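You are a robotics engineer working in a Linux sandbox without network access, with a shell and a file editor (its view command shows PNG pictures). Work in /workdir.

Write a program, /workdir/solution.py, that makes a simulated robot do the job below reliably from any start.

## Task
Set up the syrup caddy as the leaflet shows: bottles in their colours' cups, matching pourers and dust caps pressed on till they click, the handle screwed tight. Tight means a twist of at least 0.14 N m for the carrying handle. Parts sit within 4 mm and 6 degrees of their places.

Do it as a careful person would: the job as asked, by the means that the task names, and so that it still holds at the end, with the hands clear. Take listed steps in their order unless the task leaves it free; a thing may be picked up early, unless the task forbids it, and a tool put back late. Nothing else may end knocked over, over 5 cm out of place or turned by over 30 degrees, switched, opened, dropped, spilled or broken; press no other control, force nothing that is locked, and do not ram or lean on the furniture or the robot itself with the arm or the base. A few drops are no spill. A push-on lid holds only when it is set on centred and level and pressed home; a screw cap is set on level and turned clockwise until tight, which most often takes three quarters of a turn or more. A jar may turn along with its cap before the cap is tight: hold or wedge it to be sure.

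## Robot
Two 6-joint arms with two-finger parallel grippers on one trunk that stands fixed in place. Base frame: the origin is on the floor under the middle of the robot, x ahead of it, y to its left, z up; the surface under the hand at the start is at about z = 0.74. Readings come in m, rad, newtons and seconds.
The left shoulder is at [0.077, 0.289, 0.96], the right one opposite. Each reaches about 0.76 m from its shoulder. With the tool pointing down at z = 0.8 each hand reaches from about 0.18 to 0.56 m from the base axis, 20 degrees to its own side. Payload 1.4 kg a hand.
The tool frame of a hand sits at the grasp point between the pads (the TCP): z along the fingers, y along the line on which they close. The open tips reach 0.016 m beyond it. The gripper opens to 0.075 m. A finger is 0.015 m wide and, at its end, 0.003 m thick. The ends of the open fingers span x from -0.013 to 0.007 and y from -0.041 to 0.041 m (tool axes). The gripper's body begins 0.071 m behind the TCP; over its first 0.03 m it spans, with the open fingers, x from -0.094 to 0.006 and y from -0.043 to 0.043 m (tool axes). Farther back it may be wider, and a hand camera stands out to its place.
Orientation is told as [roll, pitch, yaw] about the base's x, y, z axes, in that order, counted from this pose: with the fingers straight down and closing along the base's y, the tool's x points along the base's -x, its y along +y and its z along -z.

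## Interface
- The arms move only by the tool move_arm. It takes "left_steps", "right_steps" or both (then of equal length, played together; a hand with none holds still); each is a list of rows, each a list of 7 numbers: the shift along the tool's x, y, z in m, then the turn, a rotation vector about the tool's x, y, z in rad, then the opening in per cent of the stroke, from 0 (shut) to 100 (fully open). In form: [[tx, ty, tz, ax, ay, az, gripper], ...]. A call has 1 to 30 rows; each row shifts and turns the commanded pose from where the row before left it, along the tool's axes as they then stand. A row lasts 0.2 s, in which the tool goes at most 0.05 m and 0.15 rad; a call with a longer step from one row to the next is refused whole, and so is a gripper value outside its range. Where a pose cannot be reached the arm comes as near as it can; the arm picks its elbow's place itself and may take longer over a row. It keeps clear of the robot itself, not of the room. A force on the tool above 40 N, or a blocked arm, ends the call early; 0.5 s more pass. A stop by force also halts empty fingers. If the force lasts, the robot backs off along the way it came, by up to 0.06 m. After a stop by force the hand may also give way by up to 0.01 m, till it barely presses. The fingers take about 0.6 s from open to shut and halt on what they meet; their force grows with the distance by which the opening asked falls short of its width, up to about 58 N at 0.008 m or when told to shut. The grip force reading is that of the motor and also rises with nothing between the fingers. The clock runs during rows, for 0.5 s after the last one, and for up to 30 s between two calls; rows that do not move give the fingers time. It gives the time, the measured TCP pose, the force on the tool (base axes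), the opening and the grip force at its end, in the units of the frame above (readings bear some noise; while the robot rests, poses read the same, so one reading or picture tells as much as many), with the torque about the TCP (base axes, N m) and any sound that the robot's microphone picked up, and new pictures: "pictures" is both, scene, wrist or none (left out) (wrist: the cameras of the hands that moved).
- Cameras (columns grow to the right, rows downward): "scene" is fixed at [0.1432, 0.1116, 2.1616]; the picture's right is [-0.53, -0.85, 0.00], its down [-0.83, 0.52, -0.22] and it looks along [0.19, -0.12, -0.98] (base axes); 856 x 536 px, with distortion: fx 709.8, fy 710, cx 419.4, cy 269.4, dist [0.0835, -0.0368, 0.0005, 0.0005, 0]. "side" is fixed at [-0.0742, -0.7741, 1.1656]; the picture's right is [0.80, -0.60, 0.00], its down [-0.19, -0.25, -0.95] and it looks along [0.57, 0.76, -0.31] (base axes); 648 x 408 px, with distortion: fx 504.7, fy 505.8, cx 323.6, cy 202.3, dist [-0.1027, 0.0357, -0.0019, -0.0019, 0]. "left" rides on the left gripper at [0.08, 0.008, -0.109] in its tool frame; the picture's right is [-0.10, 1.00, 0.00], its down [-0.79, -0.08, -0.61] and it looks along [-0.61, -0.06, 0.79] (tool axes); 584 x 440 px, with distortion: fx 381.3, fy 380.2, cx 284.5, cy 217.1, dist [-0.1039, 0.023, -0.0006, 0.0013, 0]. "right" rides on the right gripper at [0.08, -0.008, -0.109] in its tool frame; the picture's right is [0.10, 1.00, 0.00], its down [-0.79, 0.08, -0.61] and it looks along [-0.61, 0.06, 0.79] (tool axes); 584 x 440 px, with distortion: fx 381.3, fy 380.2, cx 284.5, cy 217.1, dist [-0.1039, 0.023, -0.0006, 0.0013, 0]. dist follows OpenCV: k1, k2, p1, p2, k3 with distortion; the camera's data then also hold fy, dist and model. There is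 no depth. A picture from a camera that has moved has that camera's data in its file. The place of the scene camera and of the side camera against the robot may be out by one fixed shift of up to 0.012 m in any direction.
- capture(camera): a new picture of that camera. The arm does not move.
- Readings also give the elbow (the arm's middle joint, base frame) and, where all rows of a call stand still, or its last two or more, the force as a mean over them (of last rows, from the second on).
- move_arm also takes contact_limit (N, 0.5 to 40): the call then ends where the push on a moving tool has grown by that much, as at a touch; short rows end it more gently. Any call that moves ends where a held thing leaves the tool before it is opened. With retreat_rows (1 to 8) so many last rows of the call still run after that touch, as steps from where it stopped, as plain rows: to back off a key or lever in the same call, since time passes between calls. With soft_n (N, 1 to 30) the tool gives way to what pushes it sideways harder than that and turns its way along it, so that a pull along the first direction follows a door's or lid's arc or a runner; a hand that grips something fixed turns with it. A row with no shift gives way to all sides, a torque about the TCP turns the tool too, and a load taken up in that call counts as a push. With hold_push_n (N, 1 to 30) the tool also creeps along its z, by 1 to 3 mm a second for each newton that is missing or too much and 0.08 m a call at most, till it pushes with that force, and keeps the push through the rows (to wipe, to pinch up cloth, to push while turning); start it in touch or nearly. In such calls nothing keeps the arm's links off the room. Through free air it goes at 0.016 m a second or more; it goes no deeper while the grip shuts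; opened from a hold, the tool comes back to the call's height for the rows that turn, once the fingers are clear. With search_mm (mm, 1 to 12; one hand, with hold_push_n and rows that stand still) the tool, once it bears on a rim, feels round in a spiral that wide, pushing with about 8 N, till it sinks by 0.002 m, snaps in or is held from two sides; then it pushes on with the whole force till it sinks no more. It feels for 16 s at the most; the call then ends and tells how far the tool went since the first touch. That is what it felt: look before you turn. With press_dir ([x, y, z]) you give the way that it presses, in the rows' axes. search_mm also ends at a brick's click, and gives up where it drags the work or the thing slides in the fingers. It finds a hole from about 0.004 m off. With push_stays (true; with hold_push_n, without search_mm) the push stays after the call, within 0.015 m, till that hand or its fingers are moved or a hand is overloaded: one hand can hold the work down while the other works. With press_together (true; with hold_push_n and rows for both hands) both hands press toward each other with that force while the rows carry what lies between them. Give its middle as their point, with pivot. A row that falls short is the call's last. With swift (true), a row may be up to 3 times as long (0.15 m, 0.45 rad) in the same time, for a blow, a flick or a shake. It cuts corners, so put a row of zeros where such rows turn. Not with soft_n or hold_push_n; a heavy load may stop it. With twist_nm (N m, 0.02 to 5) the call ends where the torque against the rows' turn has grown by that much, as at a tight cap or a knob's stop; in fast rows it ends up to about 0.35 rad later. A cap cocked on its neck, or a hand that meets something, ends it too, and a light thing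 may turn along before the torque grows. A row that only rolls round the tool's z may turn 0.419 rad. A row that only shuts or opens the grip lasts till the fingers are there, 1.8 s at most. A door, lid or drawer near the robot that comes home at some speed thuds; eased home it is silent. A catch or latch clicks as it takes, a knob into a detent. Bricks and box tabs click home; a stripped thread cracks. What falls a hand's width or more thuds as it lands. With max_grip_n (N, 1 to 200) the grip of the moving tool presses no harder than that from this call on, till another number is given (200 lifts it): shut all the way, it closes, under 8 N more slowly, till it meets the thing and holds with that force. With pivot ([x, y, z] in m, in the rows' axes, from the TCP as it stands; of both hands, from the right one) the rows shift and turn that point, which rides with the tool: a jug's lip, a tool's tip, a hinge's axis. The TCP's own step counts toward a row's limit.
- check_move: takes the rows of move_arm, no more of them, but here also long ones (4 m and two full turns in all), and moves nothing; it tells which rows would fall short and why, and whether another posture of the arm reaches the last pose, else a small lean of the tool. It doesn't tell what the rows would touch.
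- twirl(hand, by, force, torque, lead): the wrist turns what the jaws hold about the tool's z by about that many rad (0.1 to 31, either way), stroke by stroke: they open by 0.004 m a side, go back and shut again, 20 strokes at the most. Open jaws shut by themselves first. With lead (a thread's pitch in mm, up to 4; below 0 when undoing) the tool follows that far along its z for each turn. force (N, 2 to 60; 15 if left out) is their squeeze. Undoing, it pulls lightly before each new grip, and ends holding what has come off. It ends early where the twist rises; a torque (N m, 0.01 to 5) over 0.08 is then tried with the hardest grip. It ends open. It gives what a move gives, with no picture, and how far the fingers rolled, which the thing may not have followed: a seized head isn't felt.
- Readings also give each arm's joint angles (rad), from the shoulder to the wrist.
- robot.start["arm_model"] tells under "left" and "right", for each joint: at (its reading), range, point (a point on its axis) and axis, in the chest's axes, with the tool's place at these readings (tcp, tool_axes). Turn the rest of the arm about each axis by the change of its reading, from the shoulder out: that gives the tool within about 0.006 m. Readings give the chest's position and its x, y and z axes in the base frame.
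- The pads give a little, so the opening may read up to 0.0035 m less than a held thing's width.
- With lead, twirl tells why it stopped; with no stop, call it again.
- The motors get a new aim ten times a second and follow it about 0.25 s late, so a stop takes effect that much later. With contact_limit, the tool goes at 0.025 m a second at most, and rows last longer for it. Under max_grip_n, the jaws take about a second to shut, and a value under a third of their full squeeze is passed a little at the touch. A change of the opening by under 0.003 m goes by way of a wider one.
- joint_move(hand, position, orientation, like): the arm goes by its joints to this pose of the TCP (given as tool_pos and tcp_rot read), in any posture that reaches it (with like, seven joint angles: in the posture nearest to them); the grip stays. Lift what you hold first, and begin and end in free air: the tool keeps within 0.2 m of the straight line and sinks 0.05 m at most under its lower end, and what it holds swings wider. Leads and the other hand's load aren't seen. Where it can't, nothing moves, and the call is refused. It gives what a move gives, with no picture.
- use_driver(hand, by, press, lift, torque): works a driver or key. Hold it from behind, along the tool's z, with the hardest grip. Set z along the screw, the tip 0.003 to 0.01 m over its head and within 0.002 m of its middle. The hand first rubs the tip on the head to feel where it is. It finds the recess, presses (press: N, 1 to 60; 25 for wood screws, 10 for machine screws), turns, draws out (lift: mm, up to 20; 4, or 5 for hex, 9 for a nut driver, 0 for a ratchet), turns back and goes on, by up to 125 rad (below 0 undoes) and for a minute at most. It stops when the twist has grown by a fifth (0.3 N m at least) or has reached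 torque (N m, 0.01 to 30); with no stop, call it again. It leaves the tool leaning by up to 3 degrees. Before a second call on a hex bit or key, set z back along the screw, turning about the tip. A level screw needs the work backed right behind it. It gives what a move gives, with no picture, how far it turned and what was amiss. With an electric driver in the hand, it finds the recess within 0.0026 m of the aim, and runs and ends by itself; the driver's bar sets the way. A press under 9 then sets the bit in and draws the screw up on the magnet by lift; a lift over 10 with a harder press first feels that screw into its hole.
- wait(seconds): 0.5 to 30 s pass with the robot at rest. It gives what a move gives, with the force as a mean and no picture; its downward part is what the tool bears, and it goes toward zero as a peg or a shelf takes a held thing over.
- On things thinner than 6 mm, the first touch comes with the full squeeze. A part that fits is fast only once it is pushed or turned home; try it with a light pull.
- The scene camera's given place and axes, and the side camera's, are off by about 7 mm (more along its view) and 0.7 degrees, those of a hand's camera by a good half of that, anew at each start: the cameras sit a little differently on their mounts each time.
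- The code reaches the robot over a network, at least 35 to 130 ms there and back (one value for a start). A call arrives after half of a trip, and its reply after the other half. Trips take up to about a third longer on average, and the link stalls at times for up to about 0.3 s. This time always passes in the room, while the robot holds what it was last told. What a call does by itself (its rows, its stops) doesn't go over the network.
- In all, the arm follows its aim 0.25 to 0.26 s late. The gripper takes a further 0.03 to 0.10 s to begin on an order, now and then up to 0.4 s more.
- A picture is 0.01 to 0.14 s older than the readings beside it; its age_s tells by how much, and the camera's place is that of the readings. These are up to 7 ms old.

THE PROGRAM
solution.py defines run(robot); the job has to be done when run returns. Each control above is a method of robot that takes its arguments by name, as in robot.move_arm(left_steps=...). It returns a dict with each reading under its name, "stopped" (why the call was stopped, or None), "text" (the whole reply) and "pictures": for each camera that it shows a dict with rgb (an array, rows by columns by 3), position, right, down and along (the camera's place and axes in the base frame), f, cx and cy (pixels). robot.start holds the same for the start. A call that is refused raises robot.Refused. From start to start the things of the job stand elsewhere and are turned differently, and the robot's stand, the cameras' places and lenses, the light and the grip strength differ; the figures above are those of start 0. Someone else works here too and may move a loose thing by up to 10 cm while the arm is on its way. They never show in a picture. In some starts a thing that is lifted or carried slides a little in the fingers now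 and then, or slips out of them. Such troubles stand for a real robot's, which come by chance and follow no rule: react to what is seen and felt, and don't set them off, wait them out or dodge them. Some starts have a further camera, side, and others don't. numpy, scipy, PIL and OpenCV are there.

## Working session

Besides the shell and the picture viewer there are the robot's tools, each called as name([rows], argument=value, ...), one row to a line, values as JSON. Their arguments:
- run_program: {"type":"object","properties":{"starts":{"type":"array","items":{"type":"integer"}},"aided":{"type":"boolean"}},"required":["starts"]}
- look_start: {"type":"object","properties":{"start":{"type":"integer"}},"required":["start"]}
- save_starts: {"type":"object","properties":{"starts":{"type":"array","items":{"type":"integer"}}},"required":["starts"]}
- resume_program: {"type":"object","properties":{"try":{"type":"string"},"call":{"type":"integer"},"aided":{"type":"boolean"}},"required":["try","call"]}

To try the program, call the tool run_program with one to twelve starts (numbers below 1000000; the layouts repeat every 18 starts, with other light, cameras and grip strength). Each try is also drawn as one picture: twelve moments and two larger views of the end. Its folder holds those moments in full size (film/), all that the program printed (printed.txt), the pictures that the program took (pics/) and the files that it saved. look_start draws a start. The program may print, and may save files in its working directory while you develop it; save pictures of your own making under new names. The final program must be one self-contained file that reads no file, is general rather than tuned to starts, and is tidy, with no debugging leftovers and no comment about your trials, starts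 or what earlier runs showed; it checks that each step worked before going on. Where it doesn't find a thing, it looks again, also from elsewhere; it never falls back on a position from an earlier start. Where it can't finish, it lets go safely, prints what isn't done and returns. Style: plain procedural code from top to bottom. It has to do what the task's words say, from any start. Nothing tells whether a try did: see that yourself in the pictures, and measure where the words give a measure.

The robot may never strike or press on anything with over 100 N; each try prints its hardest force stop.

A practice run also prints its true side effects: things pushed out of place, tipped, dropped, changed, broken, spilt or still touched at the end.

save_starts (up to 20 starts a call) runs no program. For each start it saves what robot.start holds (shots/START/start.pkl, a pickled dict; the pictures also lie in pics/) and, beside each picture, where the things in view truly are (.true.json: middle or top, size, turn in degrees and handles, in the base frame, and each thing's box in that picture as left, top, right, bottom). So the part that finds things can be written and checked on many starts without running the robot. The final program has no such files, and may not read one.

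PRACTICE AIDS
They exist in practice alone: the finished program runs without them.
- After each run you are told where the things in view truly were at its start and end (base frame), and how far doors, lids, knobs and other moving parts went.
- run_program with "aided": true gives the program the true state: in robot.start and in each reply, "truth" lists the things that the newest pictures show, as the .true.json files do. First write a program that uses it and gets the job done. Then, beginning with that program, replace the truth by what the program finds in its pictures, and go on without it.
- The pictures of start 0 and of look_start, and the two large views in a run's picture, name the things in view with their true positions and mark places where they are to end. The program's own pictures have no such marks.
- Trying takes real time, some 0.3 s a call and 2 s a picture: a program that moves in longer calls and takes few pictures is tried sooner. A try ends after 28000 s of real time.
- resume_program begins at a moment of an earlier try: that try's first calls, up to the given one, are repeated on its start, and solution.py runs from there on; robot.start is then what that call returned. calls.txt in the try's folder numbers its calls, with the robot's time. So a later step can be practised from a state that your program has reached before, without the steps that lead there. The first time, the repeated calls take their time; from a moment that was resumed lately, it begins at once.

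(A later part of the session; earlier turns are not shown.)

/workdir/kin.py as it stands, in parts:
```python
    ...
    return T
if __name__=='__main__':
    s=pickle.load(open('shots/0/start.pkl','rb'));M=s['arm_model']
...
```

run_program(starts=[0], aided=true)

```text
start 0: the program ran to its end; ended at 71 s after 68 calls; force stops 0; side effects: none; picture: runs/002_start0/film.png
truly, at the start (base frame, m): syrup caddy base middle [0.588, 0.07, 0.762], turned -91.0 degrees; red syrup bottle middle [0.475, 0.231, 0.801], turned -84.0 degrees; green syrup bottle middle [0.622, 0.26, 0.801], turned -94.0 degrees; yellow syrup bottle middle [0.468, 0.339, 0.801], turned -102.0 degrees; blue syrup bottle middle [0.552, 0.223, 0.801], turned -91.0 degrees; purple syrup bottle middle [0.664, 0.351, 0.801], turned -118.0 degrees; red pourer middle [0.538, -0.252, 0.785], turned -78.0 degrees; red dust cap middle [0.511, -0.364, 0.782], turned -78.0 degrees; green pourer middle [0.56, -0.354, 0.785], turned -78.0 degrees; green dust cap middle [0.479, -0.211, 0.782], turned -78.0 degrees; yellow pourer middle [0.517, -0.15, 0.785], turned -78.0 degrees; yellow dust cap middle [0.5, -0.313, 0.782], turned -78.0 degrees; blue pourer middle [0.527, -0.201, 0.785], turned -78.0 degrees; blue dust cap middle [0.468, -0.16, 0.782], turned -78.0 degrees; purple pourer middle [0.549, -0.303, 0.785], turned -78.0 degrees; purple dust cap middle [0.489, -0.262, 0.782], turned -78.0 degrees
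truly, at the end (base frame, m): syrup caddy base middle [0.588, 0.07, 0.762], turned -91.0 degrees; red syrup bottle middle [0.475, 0.231, 0.801], turned -84.0 degrees; green syrup bottle middle [0.622, 0.26, 0.801], turned -94.0 degrees; yellow syrup bottle middle [0.468, 0.339, 0.801], turned -102.0 degrees; blue syrup bottle middle [0.552, 0.223, 0.801], turned -91.0 degrees; purple syrup bottle middle [0.664, 0.351, 0.801], turned -118.0 degrees; red pourer middle [0.538, -0.252, 0.785], turned -78.0 degrees; red dust cap middle [0.511, -0.364, 0.782], turned -78.0 degrees; green pourer middle [0.56, -0.354, 0.785], turned -78.0 degrees; green dust cap middle [0.479, -0.211, 0.782], turned -78.0 degrees; yellow pourer middle [0.517, -0.15, 0.785], turned -78.0 degrees; yellow dust cap middle [0.5, -0.313, 0.782], turned -78.0 degrees; blue pourer middle [0.527, -0.201, 0.785], turned -78.0 degrees; blue dust cap middle [0.468, -0.16, 0.782], turned -78.0 degrees; purple pourer middle [0.549, -0.303, 0.785], turned -78.0 degrees; purple dust cap middle [0.489, -0.262, 0.782], turned -78.0 degrees
] op 0.075 0.1 
51 l t46.8 cmd [0.47  0.12  0.902] err mm [-0.9  1.2  0.9] deg [ 0.07 -0.13  0.22] F [0.0, 0.4, 1.5] T [0.02, 0.0, 0.01] op 0.075 0.0 
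52 l t47.6 cmd [0.47 0.12 0.9 ] err mm [-0.5  1.3  1.6] deg [ 0.07 -0.13  0.22] F [-0.6, 0.0, 0.1] T [0.01, 0.01, 0.0] op 0.075 0.0 
53 l t48.3 cmd [0.47  0.12  0.898] err mm [-0.7  1.1  1.6] deg [ 0.07 -0.13  0.22] F [-0.3, -0.6, 0.8] T [0.02, 0.01, 0.0] op 0.075 0.3 
54 l t49.1 cmd [0.47  0.12  0.896] err mm [-0.3  1.2  1.4] deg [ 0.07 -0.13  0.22] F [-0.1, -0.4, 0.2] T [0.04, 0.0, 0.0] op 0.075 0.0 
55 l t49.9 cmd [0.47  0.12  0.894] err mm [0.1 1.1 1.8] deg [ 0.07 -0.13  0.22] F [0.4, -0.6, 0.7] T [0.02, 0.01, -0.01] op 0.075 0.1 
56 l t50.7 cmd [0.47  0.12  0.897] err mm [-0.6  1.2 -1.4] deg [ 0.07 -0.13  0.22] F [-1.0, -1.1, -0.7] T [0.04, -0.01, 0.0] op 0.075 0.1 
57 l t51.4 cmd [0.47 0.12 0.9 ] err mm [ 1.3  0.8 -1. ] deg [-0.01 -0.34  0.22] F [-2.1, 0.2, -0.6] T [0.0, -0.05, 0.0] op 0.075 0.1 
58 l t54.0 cmd [0.33 0.3  1.  ] err mm [ 0.6 -0.4 -1. ] deg [ 0.38 -0.22  0.37] F [-1.5, 0.4, -1.2] T [0.0, 0.01, 0.01] op 0.075 0.1 
59 r t56.6 cmd [ 0.38 -0.27  0.95] err mm [-0.7 -0.1 -1.1] deg [0.11 0.32 0.31] F [-1.0, -0.1, -0.9] T [0.0, 0.02, 0.03] op 0.0752 0.1 
60 r t58.0 cmd [ 0.42 -0.27  0.87] err mm [ 0.7 -0.6 -1.7] deg [ 0.11  0.32 -0.27] F [-1.5, 0.7, 1.2] T [0.04, 0.02, -0.02] op 0.0752 0.0 
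61 r t59.1 cmd [ 0.46 -0.26  0.83] err mm [-0.9 -1.7 -0.6] deg [-0.    0.32  0.17] F [-2.4, 0.4, -0.8] T [0.03, -0.01, 0.0] op 0.0752 0.0 
62 r t60.5 cmd [ 0.49 -0.26  0.83] err mm [-0.2  0.1 -1.4] deg [0.26 0.59 0.23] F [1.5, -0.5, -0.5] T [0.04, 0.07, 0.0] op 0.0752 0.1 
63 r t62.3 cmd [ 0.45 -0.38  0.87] err mm [-0.7 -0.8 -0.3] deg [-0.24  0.08 -0.06] F [1.0, 0.6, -0.7] T [-0.01, 0.01, 0.02] op 0.0752 0.1 
64 r t63.9 cmd [ 0.45 -0.38  0.98] err mm [ 0.  -3.7  0.2] deg [0.07 0.38 0.03] F [1.8, 0.3, 0.1] T [0.01, 0.0, 0.0] op 0.0752 0.0 
65 r t67.1 cmd [ 0.45 -0.05  0.9 ] err mm [-1.2 -0.5  0.6] deg [-0.09 -0.3  -0.54] F [-0.6, -0.7, 0.8] T [0.04, -0.03, -0.04] op 0.0752 0.0 
66 r t68.5 cmd [ 0.5  -0.    0.85] err mm [-2.9 -0.6  0.3] deg [-0.15 -0.11  0.16] F [1.0, 0.9, -0.5] T [-0.01, 0.01, 0.02] op 0.0752 0.0 
67 r t69.7 cmd [ 0.5  -0.    0.85] err mm [-3.1 -0.3  0. ] deg [-0.15 -0.11  0.16] F [-0.8, -0.3, 0.1] T [0.0, -0.04, 0.0] op 0.0263 0.1 
68 r t70.8 cmd [ 0.5  -0.    0.85] err mm [-3.  -0.5 -0.1] deg [-0.15 -0.11  0.16] F [0.4, -0.7, 0.5] T [-0.02, 0.02, 0.03] op 0.0001 44.3 
real 66.32027506828308
```

```bash
cd /workdir; ls runs/002_start0 runs/002_start0/pics; cut -c1-170 runs/002_start0/printed.txt | head -105; head -5 runs/002_start0/calls.txt
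```

```text
runs/002_start0:
calls.txt
film
film.png
log.pkl
pics
printed.txt
solution.py

runs/002_start0/pics:
000_left.json
000_left.png
000_right.json
000_right.png
000_scene.json
000_scene.png
000_side.json
000_side.png
004_left.json
004_left.png
005_left.json
005_left.png
007_left.json
007_left.png
008_left.json
008_left.png
009_left.json
009_left.png
010_left.json
010_left.png
012_left.json
012_left.png
013_left.json
013_left.png
014_left.json
014_left.png
068_right.json
068_right.png
070_right.json
070_right.png
071_right.json
071_right.png
072_right.json
072_right.png
073_right.json
073_right.png
075_right.json
075_right.png
076_right.json
076_right.png
077_right.json
077_right.png
079_right.json
079_right.png
080_right.json
080_right.png
080_scene.json
080_scene.png
/workdir/runs/002_start0
1 l t1.0 cmd [0.3162 0.1074 0.9643] err mm [0.  0.1 0. ] deg [-0.   -0.11  0.  ] F [-0.4, -0.4, -0.1] T [0.01, 0.0, 0.03] op 0.075 0.2 
time_s: 1.0
left_tool_pos: [0.3162, 0.1075, 0.9643]
left_tcp_rot: [-0.007, -0.002, -0.005]
left_ft_force: [-0.4, -0.4, -0.1]
left_mean force: [-0.32, -0.06, -0.18]
left_torque: [0.01, 0.0, 0.03]
left_opening: 0.075
left_gripper_force: 0.2
left_joint angles: [0.567, 0.321, 0.0, 1.513, 1.304, 1.566, 0.564]
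left_elbow: [0.1443, 0.243, 1.2104]
right_tool_pos: [0.2407, -0.4849, 1.0259]
right_tcp_rot: [-0.007, 0.002, -0.007]
right_ft_force: [0.4, -0.3, 0.1]
right_mean force: [0.06, -0.22, 0.14]
right_torque: [-0.04, -0.02, -0.03]
right_opening: 0.0752
right_gripper_force: 0.0
right_joint angles: [-0.686, 0.082, 0.0, 1.559, 1.497, 1.578, -0.681]
right_elbow: [0.0916, -0.3259, 1.2212]
left joints allow a turn about the tool's z of: [2.793, -1.396]
chest position: [-0.0001, 0.0001, 0.96]
chest axes: [[1.0, 0.0, 0.0], [0.0, 1.0, 0.0], [0.0, 0.0, 1.0]]
dict_keys(['stopped', 'text', 'time_s', 'left_tool_pos', 'left_tcp_rot', 'left_ft_force', 'left_mean force', 'left_torque', 'left_opening', 'left_gripper_force', 'left_jo
2 l t2.0 cmd [0.3162 0.1074 0.9643] err mm [0.  0.1 0.1] deg [-0.   -0.11  0.  ] F [0.2, -0.4, 0.0] T [-0.02, 0.02, -0.03] op 0.075 0.1 
3 l t2.9 cmd [0.3162 0.1074 0.9643] err mm [0.  0.1 0.1] deg [-0.   -0.11  0.  ] F [-0.1, -0.9, -1.2] T [-0.01, 0.04, -0.03] op 0.075 0.0 
4 l t4.7 cmd [0.45 0.12 0.96] err mm [ 0.9 -0.2 -0.8] deg [0.17 0.02 0.48] F [0.2, -0.6, 1.3] T [-0.03, -0.02, 0.04] op 0.075 0.1 
5 l t6.1 cmd [0.47 0.12 0.9 ] err mm [-0.8 -0.8 -2.6] deg [ 0.2  -0.05  0.5 ] F [-1.4, 0.9, 0.2] T [0.02, -0.02, 0.06] op 0.075 0.2 
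6 l t7.3 cmd [0.5  0.11 0.85] err mm [-1.8  0.1  0.9] deg [ 0.2  -0.05  0.5 ] F [-1.7, 0.0, 0.7] T [0.01, 0.02, 0.01] op 0.075 0.1 
7 l t8.5 cmd [0.52 0.1  0.82] err mm [-0.9 -0.6  0.5] deg [ 0.2  -0.05  0.39] F [-2.6, 0.1, 0.1] T [-0.03, -0.03, 0.0] op 0.075 0.0 
8 l t9.8 cmd [0.47 0.12 0.82] err mm [ 0.5 -0.1  0.3] deg [ 0.19 -0.3   0.03] F [-1.8, 0.3, 1.0] T [0.03, -0.01, -0.03] op 0.075 0.0 
9 l t11.4 cmd [0.47 0.07 0.86] err mm [-2.3  0.1 -3.5] deg [ 0.    0.29 -0.34] F [1.4, -1.1, -0.5] T [0.0, 0.01, 0.01] op 0.075 0.1 
10 l t13.0 cmd [0.47 0.02 0.86] err mm [-1.1 -0.7  1.3] deg [-0.14 -0.28 -0.33] F [-1.8, 1.4, -0.2] T [-0.06, 0.0, 0.0] op 0.075 0.0 
11 l t15.2 cmd [0.52 0.1  0.85] err mm [-0.4  1.3 -1.8] deg [0.1  0.29 0.58] F [1.4, -0.9, 0.6] T [0.03, 0.05, 0.02] op 0.075 0.0 
12 l t16.6 cmd [0.47 0.12 0.9 ] err mm [ 0.2 -0.9 -2.9] deg [ 0.37 -0.36 -0.06] F [-0.1, -0.6, -0.8] T [0.02, -0.01, 0.02] op 0.075 0.0 
time_s: 16.6
left_tool_pos: [0.4702, 0.1191, 0.8971]
left_tcp_rot: [0.009, -0.44, -0.354]
left_ft_force: [-0.1, -0.6, -0.8]
left_torque: [0.02, -0.01, 0.02]
left_opening: 0.075
left_gripper_force: 0.0
left_joint angles: [0.424, 0.478, 0.0, 1.58, 0.646, 1.609, 0.063]
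left_elbow: [0.1899, 0.2389, 1.1921]
right_tool_pos: [0.2405, -0.4849, 1.0258]
right_tcp_rot: [-0.007, 0.002, -0.007]
right_ft_force: [0.3, -0.3, 0.8]
right_torque: [-0.04, -0.02, 0.02]
right_opening: 0.0752
right_gripper_force: 0.0
right_joint angles: [-0.688, 0.082, 0.0, 1.559, 1.497, 1.578, -0.681]
right_elbow: [0.0916, -0.3259, 1.2212]
left joints allow a turn about the tool's z of: [2.094, -1.92]
chest position: [-0.0001, 0.0001, 0.96]
chest axes: [[1.0, 0.0, 0.0], [0.0, 1.0, 0.0], [0.0, 0.0, 1.0]]
[{'name': 'syrup caddy base', 'centre': [0.588, 0.07, 0.762], 'size': [0.212, 0.212, 0.044], 'yaw': -91.0, 'tilt': 0, 'foot_top_z': [0.74, 0.784]}, {'name': 'red syrup bo
13 l t17.4 cmd [0.472 0.12  0.9  ] err mm [ 1.2 -0.1 -0.3] deg [ 0.05 -0.61  0.13] F [-2.2, 0.7, -0.6] T [0.0, 0.0, 0.04] op 0.075 0.1 
14 l t18.1 cmd [0.474 0.12  0.9  ] err mm [0.4 0.3 0.6] deg [ 0.04 -0.66  0.24] F [-0.9, 0.2, -0.8] T [0.0, -0.01, 0.02] op 0.075 0.0 
15 l t18.9 cmd [0.476 0.12  0.9  ] err mm [0.7 0.6 1.1] deg [ 0.04 -0.66  0.3 ] F [0.5, 1.8, -0.1] T [0.01, 0.0, 0.04] op 0.075 0.0 
16 l t19.7 cmd [0.478 0.12  0.9  ] err mm [1.1 0.8 1.2] deg [-0.06 -0.63  0.36] F [-1.3, -0.5, 0.2] T [0.02, 0.0, 0.02] op 0.075 0.1 
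17 l t20.5 cmd [0.48 0.12 0.9 ] err mm [0.4 0.  0.8] deg [-0.06 -0.63  0.36] F [-2.0, -0.4, -0.3] T [-0.02, 0.0, 0.01] op 0.075 0.1 
18 l t21.2 cmd [0.478 0.12  0.9  ] err mm [ 0.2  0.9 -1.1] deg [ 0.17 -0.29  0.3 ] F [1.9, -1.1, -0.6] T [0.04, -0.02, 0.04] op 0.075 0.0 
19 l t22.0 cmd [0.476 0.12  0.9  ] err mm [ 1.3  0.4 -0.6] deg [ 0.17 -0.29  0.24] F [1.9, -0.8, 0.1] T [0.01, -0.02, 0.02] op 0.075 0.0 
20 l t22.8 cmd [0.474 0.12  0.9  ] err mm [ 0.9  1.1 -0.6] deg [ 0.23 -0.12  0.24] F [2.0, -0.4, 1.1] T [0.02, -0.01, -0.03] op 0.075 0.1 
21 l t23.6 cmd [0.472 0.12  0.9  ] err mm [ 0.   1.8 -0.7] deg [0.29 0.04 0.12] F [1.9, -1.0, 0.4] T [-0.01, 0.03, 0.01] op 0.075 0.0 
22 l t24.3 cmd [0.47 0.12 0.9 ] err mm [ 0.3  2.2 -1.1] deg [0.31 0.09 0.12] F [1.9, -1.1, 0.0] T [0.04, 0.02, 0.0] op 0.075 0.1 
23 l t25.1 cmd [0.468 0.12  0.9  ] err mm [ 0.2  1.2 -1.1] deg [ 0.31  0.09 -0.05] F [0.9, -0.5, 0.1] T [-0.01, 0.02, 0.0] op 0.075 0.0 
24 l t25.9 cmd [0.466 0.12  0.9  ] err mm [-0.8  1.4 -2. ] deg [ 0.35  0.2  -0.11] F [1.3, -0.5, 0.8] T [0.0, 0.03, -0.02] op 0.075 0.0 
25 l t26.7 cmd [0.464 0.12  0.9  ] err mm [-0.6  1.5 -0.6] deg [ 0.31  0.09 -0.16] F [2.8, -0.7, 0.2] T [0.01, 0.05, -0.02] op 0.075 0.1 
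26 l t27.4 cmd [0.467 0.12  0.9  ] err mm [-2.   1.9  0.3] deg [ 0.2  -0.05 -0.01] F [-0.8, 0.8, -0.2] T [-0.01, 0.01, -0.03] op 0.075 0.0 
27 l t28.2 cmd [0.47 0.12 0.9 ] err mm [0.5 0.6 1.2] deg [ 0.02 -0.41  0.19] F [-2.1, 1.5, -0.9] T [0.03, -0.02, 0.01] op 0.075 0.1 
28 l t29.0 cmd [0.47  0.122 0.9  ] err mm [0.8 0.1 1.2] deg [ 0.03 -0.54  0.27] F [-0.6, -0.4, -0.4] T [-0.01, -0.01, 0.0] op 0.075 0.1 
29 l t29.8 cmd [0.47  0.124 0.9  ] err mm [0.6 0.1 0. ] deg [ 0.17 -0.29  0.3 ] F [0.1, -0.7, 1.0] T [0.04, 0.02, -0.03] op 0.075 0.0 
30 l t30.5 cmd [0.47  0.126 0.9  ] err mm [-0.2  0.6 -1.3] deg [ 0.25 -0.07  0.3 ] F [1.7, -1.3, -0.3] T [0.03, 0.03, 0.01] op 0.075 0.0 
31 l t31.3 cmd [0.47  0.128 0.9  ] err mm [-0.4  1.3 -1. ] deg [ 0.27 -0.02  0.3 ] F [1.0, -0.7, -0.4] T [0.03, 0.03, 0.02] op 0.075 0.1 
32 l t32.1 cmd [0.47 0.13 0.9 ] err mm [ 0.   0.4 -0.4] deg [ 0.25 -0.07  0.35] F [2.3, 0.1, -0.4] T [0.02, -0.01, 0.0] op 0.075 0.1 
33 l t32.9 cmd [0.47  0.128 0.9  ] err mm [-0.3  1.8 -0.2] deg [ 0.25 -0.07  0.24] F [1.0, -0.4, 0.2] T [0.01, -0.02, 0.01] op 0.075 0.0 
34 l t33.6 cmd [0.47  0.126 0.9  ] err mm [-0.1  1.9  0.3] deg [ 0.21 -0.18  0.01] F [-0.6, 0.1, -1.1] T [0.02, -0.01, 0.01] op 0.075 0.0 
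35 l t34.4 cmd [0.47  0.124 0.9  ] err mm [0.1 1.  0.1] deg [ 0.17 -0.29 -0.16] F [-0.8, -0.1, 0.2] T [0.0, 0.03, -0.02] op 0.075 0.1 
36 l t35.2 cmd [0.47  0.122 0.9  ] err mm [ 0.3  1.8 -0.4] deg [ 0.17 -0.29 -0.16] F [-1.4, 0.9, 0.0] T [0.0, -0.02, -0.07] op 0.075 0.1 
37 l t36.0 cmd [0.47 0.12 0.9 ] err mm [0.2 2.  0.1] deg [ 0.12 -0.27 -0.19] F [-1.4, 0.8, 0.7] T [-0.02, 0.0, -0.01] op 0.075 0.1 
38 l t36.7 cmd [0.47  0.118 0.9  ] err mm [ 1.7  0.6 -0.3] deg [-0.13 -0.36 -0.23] F [-2.3, 1.8, -0.2] T [-0.09, 0.0, 0.0] op 0.075 0.1 
39 l t37.5 cmd [0.47  0.116 0.9  ] err mm [ 1.   0.5 -0.3] deg [-0.13 -0.36 -0.23] F [-1.3, 1.1, 0.6] T [0.0, -0.03, 0.03] op 0.075 0.0 
40 l t38.3 cmd [0.47  0.114 0.9  ] err mm [1.6 0.2 0.4] deg [-0.17 -0.47 -0.23] F [0.7, 0.1, 0.7] T [0.01, -0.02, -0.01] op 0.075 0.1 
41 l t39.0 cmd [0.47  0.117 0.9  ] err mm [ 0.6  0.2 -1.8] deg [-0.03 -0.09  0.  ] F [-0.3, 0.4, 0.1] T [-0.01, 0.04, 0.02] op 0.075 0.0 
42 l t39.8 cmd [0.47 0.12 0.9 ] err mm [-0.6  0.7 -2.8] deg [0.16 0.14 0.22] F [1.5, -0.9, 0.5] T [0.0, 0.04, 0.04] op 0.075 0.1 
43 l t40.6 cmd [0.47  0.12  0.902] err mm [ 0.2  0.4 -3. ] deg [-0.03 -0.09  0.18] F [-0.5, 0.7, -1.2] T [0.04, -0.04, 0.01] op 0.075 0.1 
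44 l t41.4 cmd [0.47  0.12  0.904] err mm [ 0.7  0.5 -3. ] deg [-0.07 -0.2   0.18] F [0.2, -0.8, -0.7] T [0.0, -0.01, 0.02] op 0.075 0.0 
45 l t42.1 cmd [0.47  0.12  0.906] err mm [ 1.1  0.  -2.6] deg [-0.07 -0.2   0.18] F [0.4, -0.7, -0.4] T [-0.02, 0.03, 0.0] op 0.075 0.0 
46 l t42.9 cmd [0.47  0.12  0.908] err mm [ 0.2  0.1 -2.5] deg [ 0.03 -0.23  0.22] F [0.1, 0.5, -1.6] T [-0.02, -0.04, 0.0] op 0.075 0.0 
47 l t43.7 cmd [0.47 0.12 0.91] err mm [ 0.5 -0.4 -2.4] deg [ 0.03 -0.23  0.17] F [-0.3, 0.1, -0.7] T [-0.03, -0.02, 0.02] op 0.075 0.0 
48 l t44.5 cmd [0.47  0.12  0.908] err mm [ 0.4  0.7 -0.7] deg [ 0.07 -0.13  0.22] F [1.1, -0.4, -0.2] T [-0.02, 0.0, -0.01] op 0.075 0.1 
49 l t45.2 cmd [0.47  0.12  0.906] err mm [-1.8  2.2 -1.6] deg [0.16 0.14 0.22] F [2.3, -0.7, 0.1] T [-0.03, 0.01, 0.02] op 0.075 0.0 
50 l t46.0 cmd [0.47  0.12  0.904] err mm [-1.2  1.4  0.2] deg [ 0.1  -0.02  0.22] F [0.5, -0.3, 1.1] T [-0.02, 0.01, 0.0] op 0.075 0.1 
51 l t46.8 cmd [0.47  0.12  0.902] err mm [-0.9  1.2  0.9] deg [ 0.07 -0.13  0.22] F [0.0, 0.4, 1.5] T [0.02, 0.0, 0.01] op 0.075 0.0 
52 l t47.6 cmd [0.47 0.12 0.9 ] err mm [-0.5  1.3  1.6] deg [ 0.07 -0.13  0.22] F [-0.6, 0.0, 0.1] T [0.01, 0.01, 0.0] op 0.075 0.0 
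53 l t48.3 cmd [0.47  0.12  0.898] err mm [-0.7  1.1  1.6] deg [ 0.07 -0.13  0.22] F [-0.3, -0.6, 0.8] T [0.02, 0.01, 0.0] op 0.075 0.3 
54 l t49.1 cmd [0.47  0.12  0.896] err mm [-0.3  1.2  1.4] deg [ 0.07 -0.13  0.22] F [-0.1, -0.4, 0.2] T [0.04, 0.0, 0.0] op 0.075 0.0 
55 l t49.9 cmd [0.47  0.12  0.894] err mm [0.1 1.1 1.8] deg [ 0.07 -0.13  0.22] F [0.4, -0.6, 0.7] T [0.02, 0.01, -0.01] op 0.075 0.1 
56 l t50.7 cmd [0.47  0.12  0.897] err mm [-0.6  1.2 -1.4] deg [ 0.07 -0.13  0.22] F [-1.0, -1.1, -0.7] T [0.04, -0.01, 0.0] op 0.075 0.1 
57 l t51.4 cmd [0.47 0.12 0.9 ] err mm [ 1.3  0.8 -1. ] deg [-0.01 -0.34  0.22] F [-2.1, 0.2, -0.6] T [0.0, -0.05, 0.0] op 0.075 0.1 
58 l t54.0 cmd [0.33 0.3  1.  ] err mm [ 0.6 -0.4 -1. ] deg [ 0.38 -0.22  0.37] F [-1.5, 0.4, -1.2] T [0.0, 0.01, 0.01] op 0.075 0.1 
59 r t56.6 cmd [ 0.38 -0.27  0.95] err mm [-0.7 -0.1 -1.1] deg [0.11 0.32 0.31] F [-1.0, -0.1, -0.9] T [0.0, 0.02, 0.03] op 0.0752 0.1 
60 r t58.0 cmd [ 0.42 -0.27  0.87] err mm [ 0.7 -0.6 -1.7] deg [ 0.11  0.32 -0.27] F [-1.5, 0.7, 1.2] T [0.04, 0.02, -0.02] op 0.0752 0.0 
1 1.0 s move_arm
2 2.0 s move_arm
3 2.9 s move_arm
4 4.7 s move_arm
5 6.1 s move_arm
```

```bash
cd /workdir; cat > mont.py <<'E'
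import sys,cv2,numpy as np,os
def mont(ims,cols,out='v/a.png',scale=1,labels=None):
    h=max(i.shape[0] for i in ims);w=max(i.shape[1] for i in ims);L=[]
    for k,i in enumerate(ims):
        c=np.zeros((h,w,3),np.uint8);c[:i.shape[0],:i.shape[1]]=i
        if scale!=1:c=cv2.resize(c,None,fx=scale,fy=scale,interpolation=cv2.INTER_CUBIC if scale>1 else cv2.INTER_AREA)
        if labels: cv2.putText(c,str(labels[k]),(4,16),0,.5,(255,0,255),1)
        L.append(c)
    while len(L)%cols:L.append(L[0]*0)
    cv2.imwrite(out,np.vstack([np.hstack(L[k:k+cols]) for k in range(0,len(L),cols)]))
if __name__=='__main__':
    fs=sys.argv[3:]
    ims=[cv2.imread(f) for f in fs]
    ims=[i[::-1,::-1] if ('left' in f or 'right' in f) else i for i,f in zip(ims,fs)]
    mont(ims,int(sys.argv[1]),scale=float(sys.argv[2]),labels=[os.path.basename(f)[:-4] for f in fs])
E
python3 mont.py 3 1 $(ls runs/002_start0/pics/*left.png | sed -n 2,10p)
```

```text
(no output)
```

View /workdir/v/a.png

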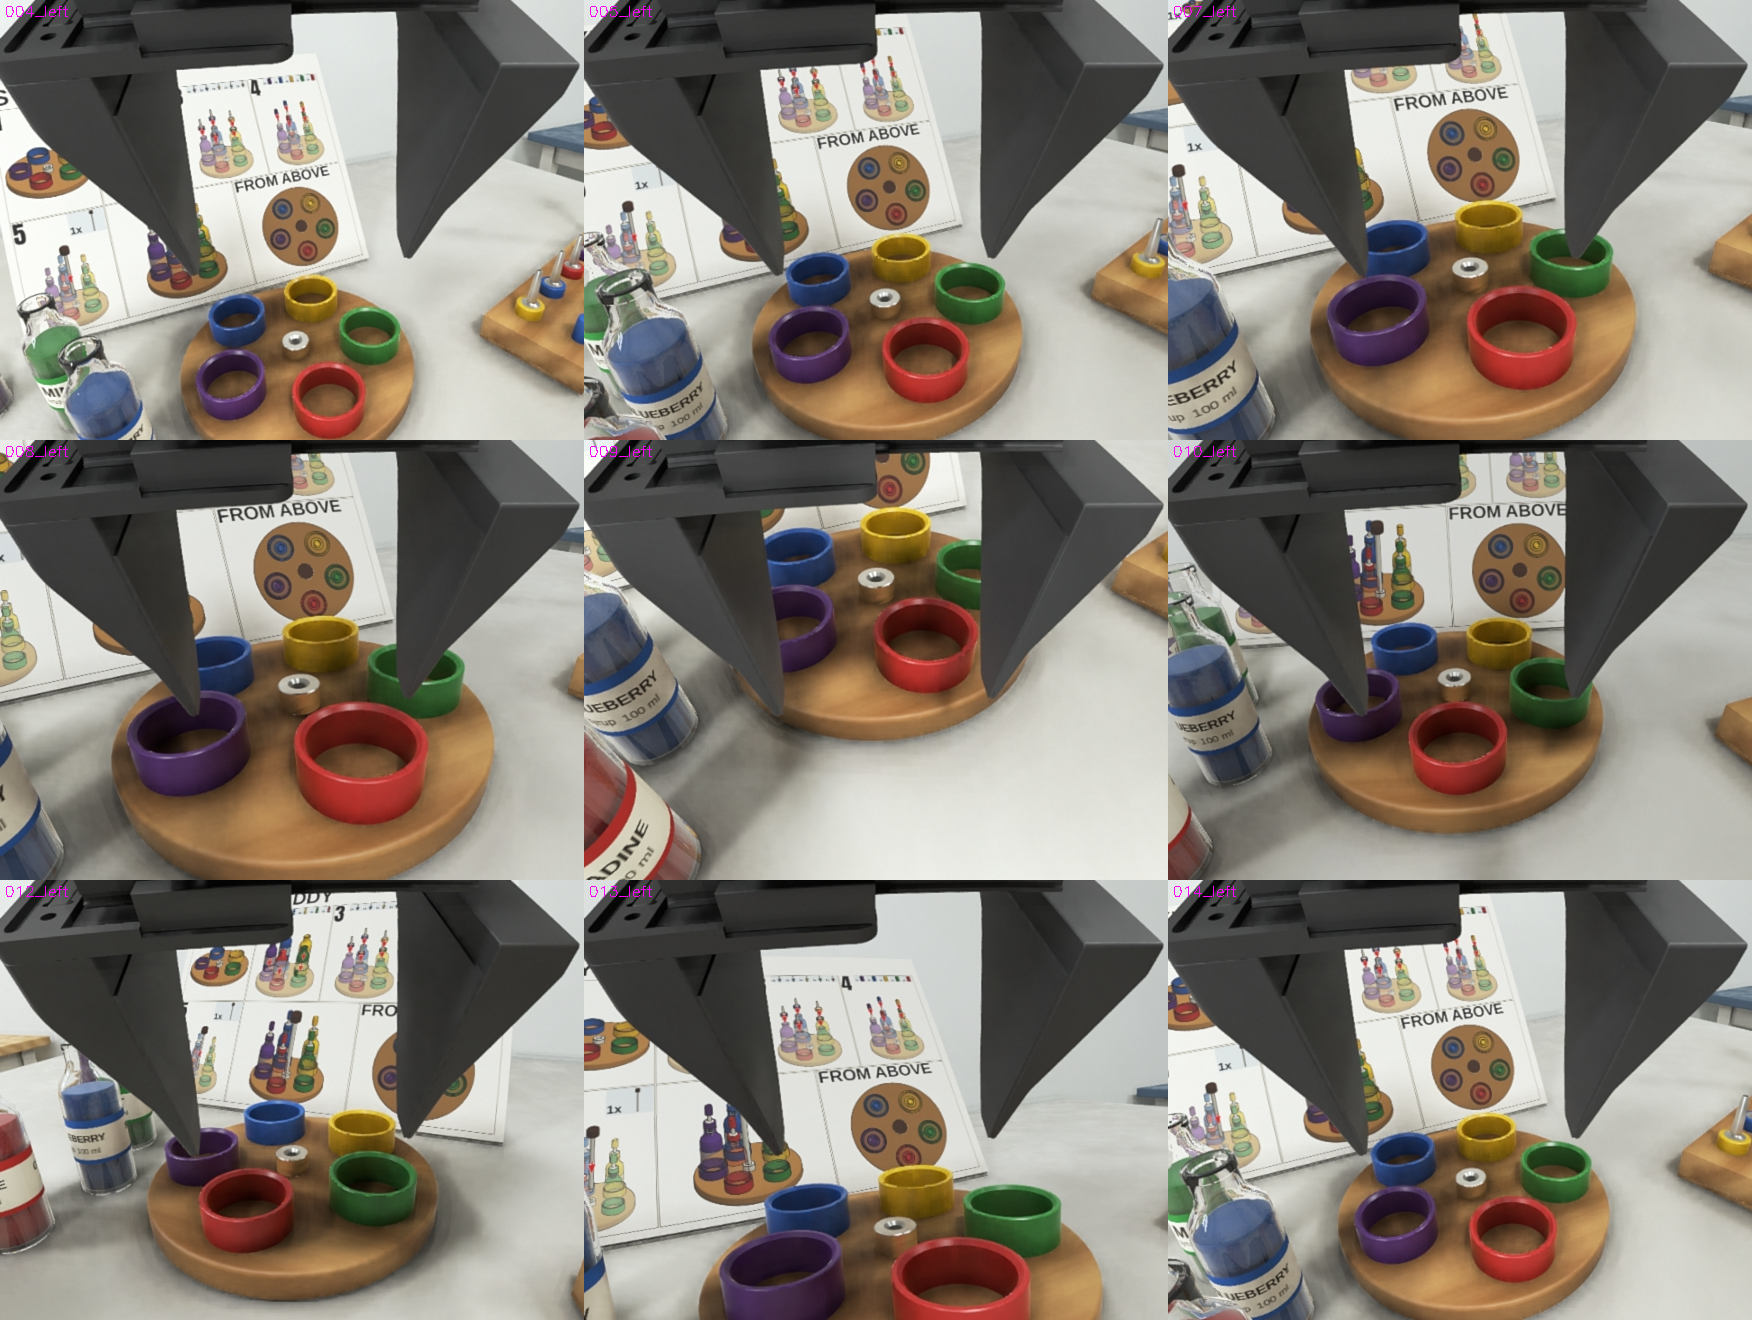

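```bash
cd /workdir; P=runs/002_start0/pics; python3 mont.py 3 1 $P/070_right.png $P/071_right.png $P/072_right.png $P/073_right.png $P/075_right.png $P/080_right.png
```

```text
(no output)
```

View /workdir/v/a.png

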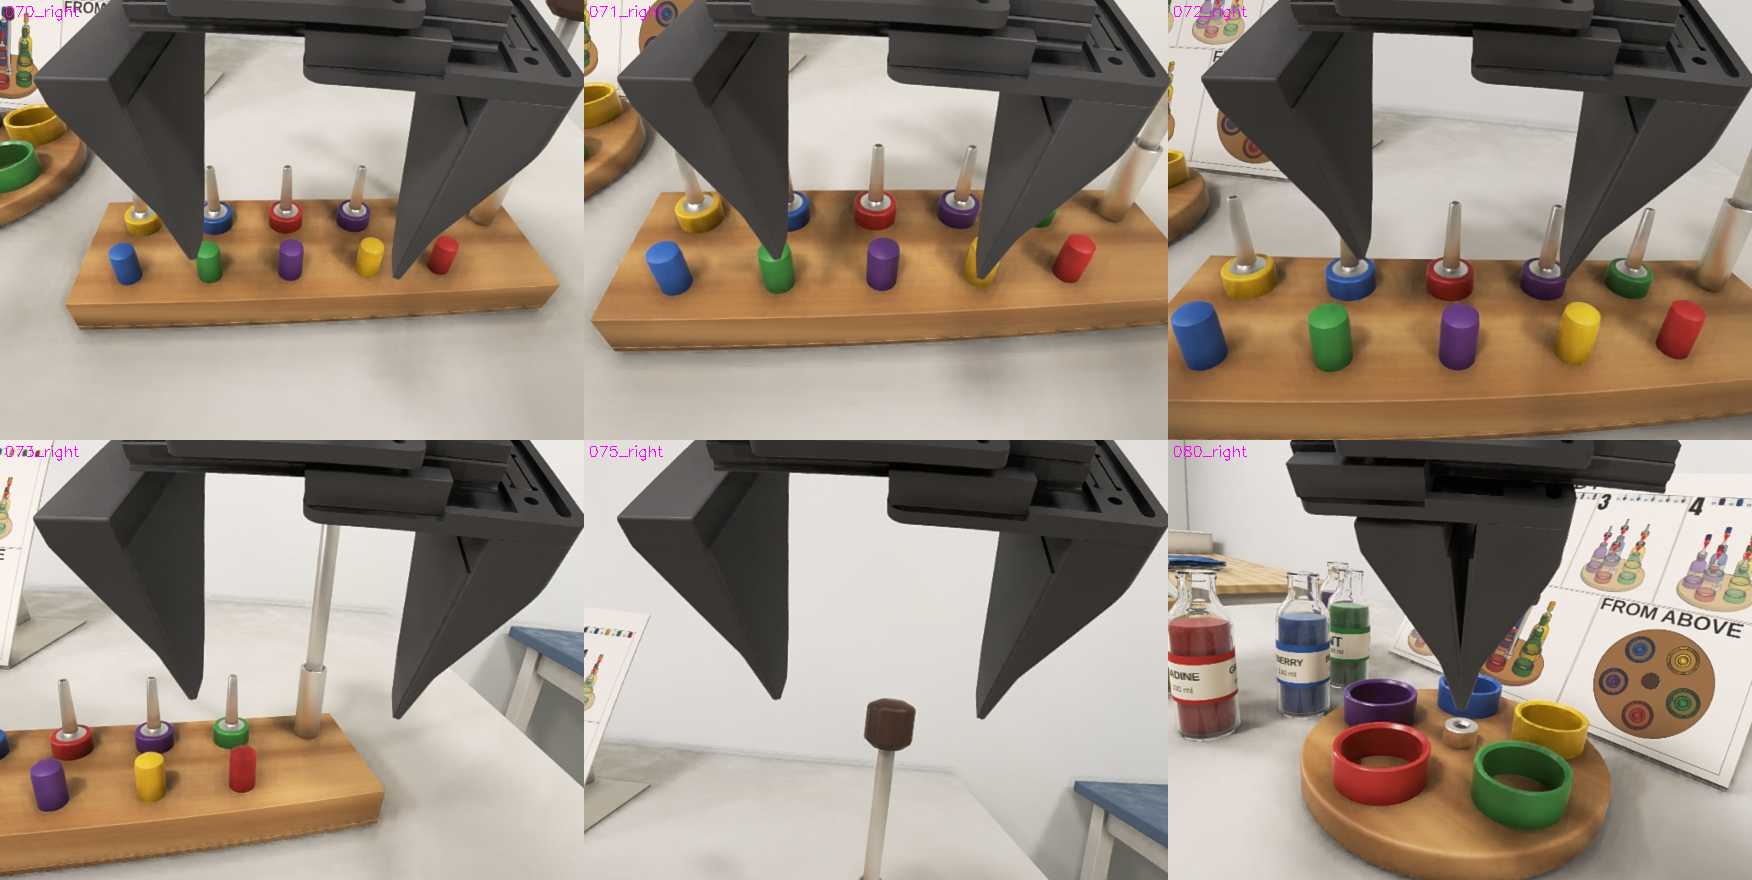

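```bash
cd /workdir; python3 -c "
import cv2,numpy as np
from mont import mont
P='runs/002_start0/pics/'
a=cv2.imread(P+'072_right.png')[::-1,::-1];b=cv2.imread(P+'080_right.png')[::-1,::-1];c=cv2.imread(P+'008_left.png')[::-1,::-1];d=cv2.imread(P+'005_left.png')[::-1,::-1]
ims=[a[190:380,230:350],b[110:300,0:120],c[200:390,250:370],d[250:440,0:120]]
cv2.imwrite('v/a.png',cv2.resize(np.hstack(ims),None,fx=3.6,fy=3.6,interpolation=cv2.INTER_NEAREST))
print(a[340,265:278]);print(a[340,420:434])
"
```

```text
[[ 60 100 139]
 [ 61 101 140]
 [ 61 101 140]
 [ 60  99 138]
 [ 64 100 139]
 [ 74 101 138]
 [ 77  86 120]
 [ 72  58  91]
 [ 76  48  79]
 [ 80  46  77]
 [ 82  45  76]
 [ 83  45  76]
 [ 85  45  75]]
[[ 33 160 200]
 [ 33 160 200]
 [ 32 158 198]
 [ 36 159 199]
 [ 41 158 197]
 [ 49 155 194]
 [ 64 152 192]
 [ 64 133 175]
 [ 73 129 173]
 [ 78 130 175]
 [ 82 134 179]
 [ 82 134 179]
 [ 86 140 183]
 [ 85 139 183]]
```

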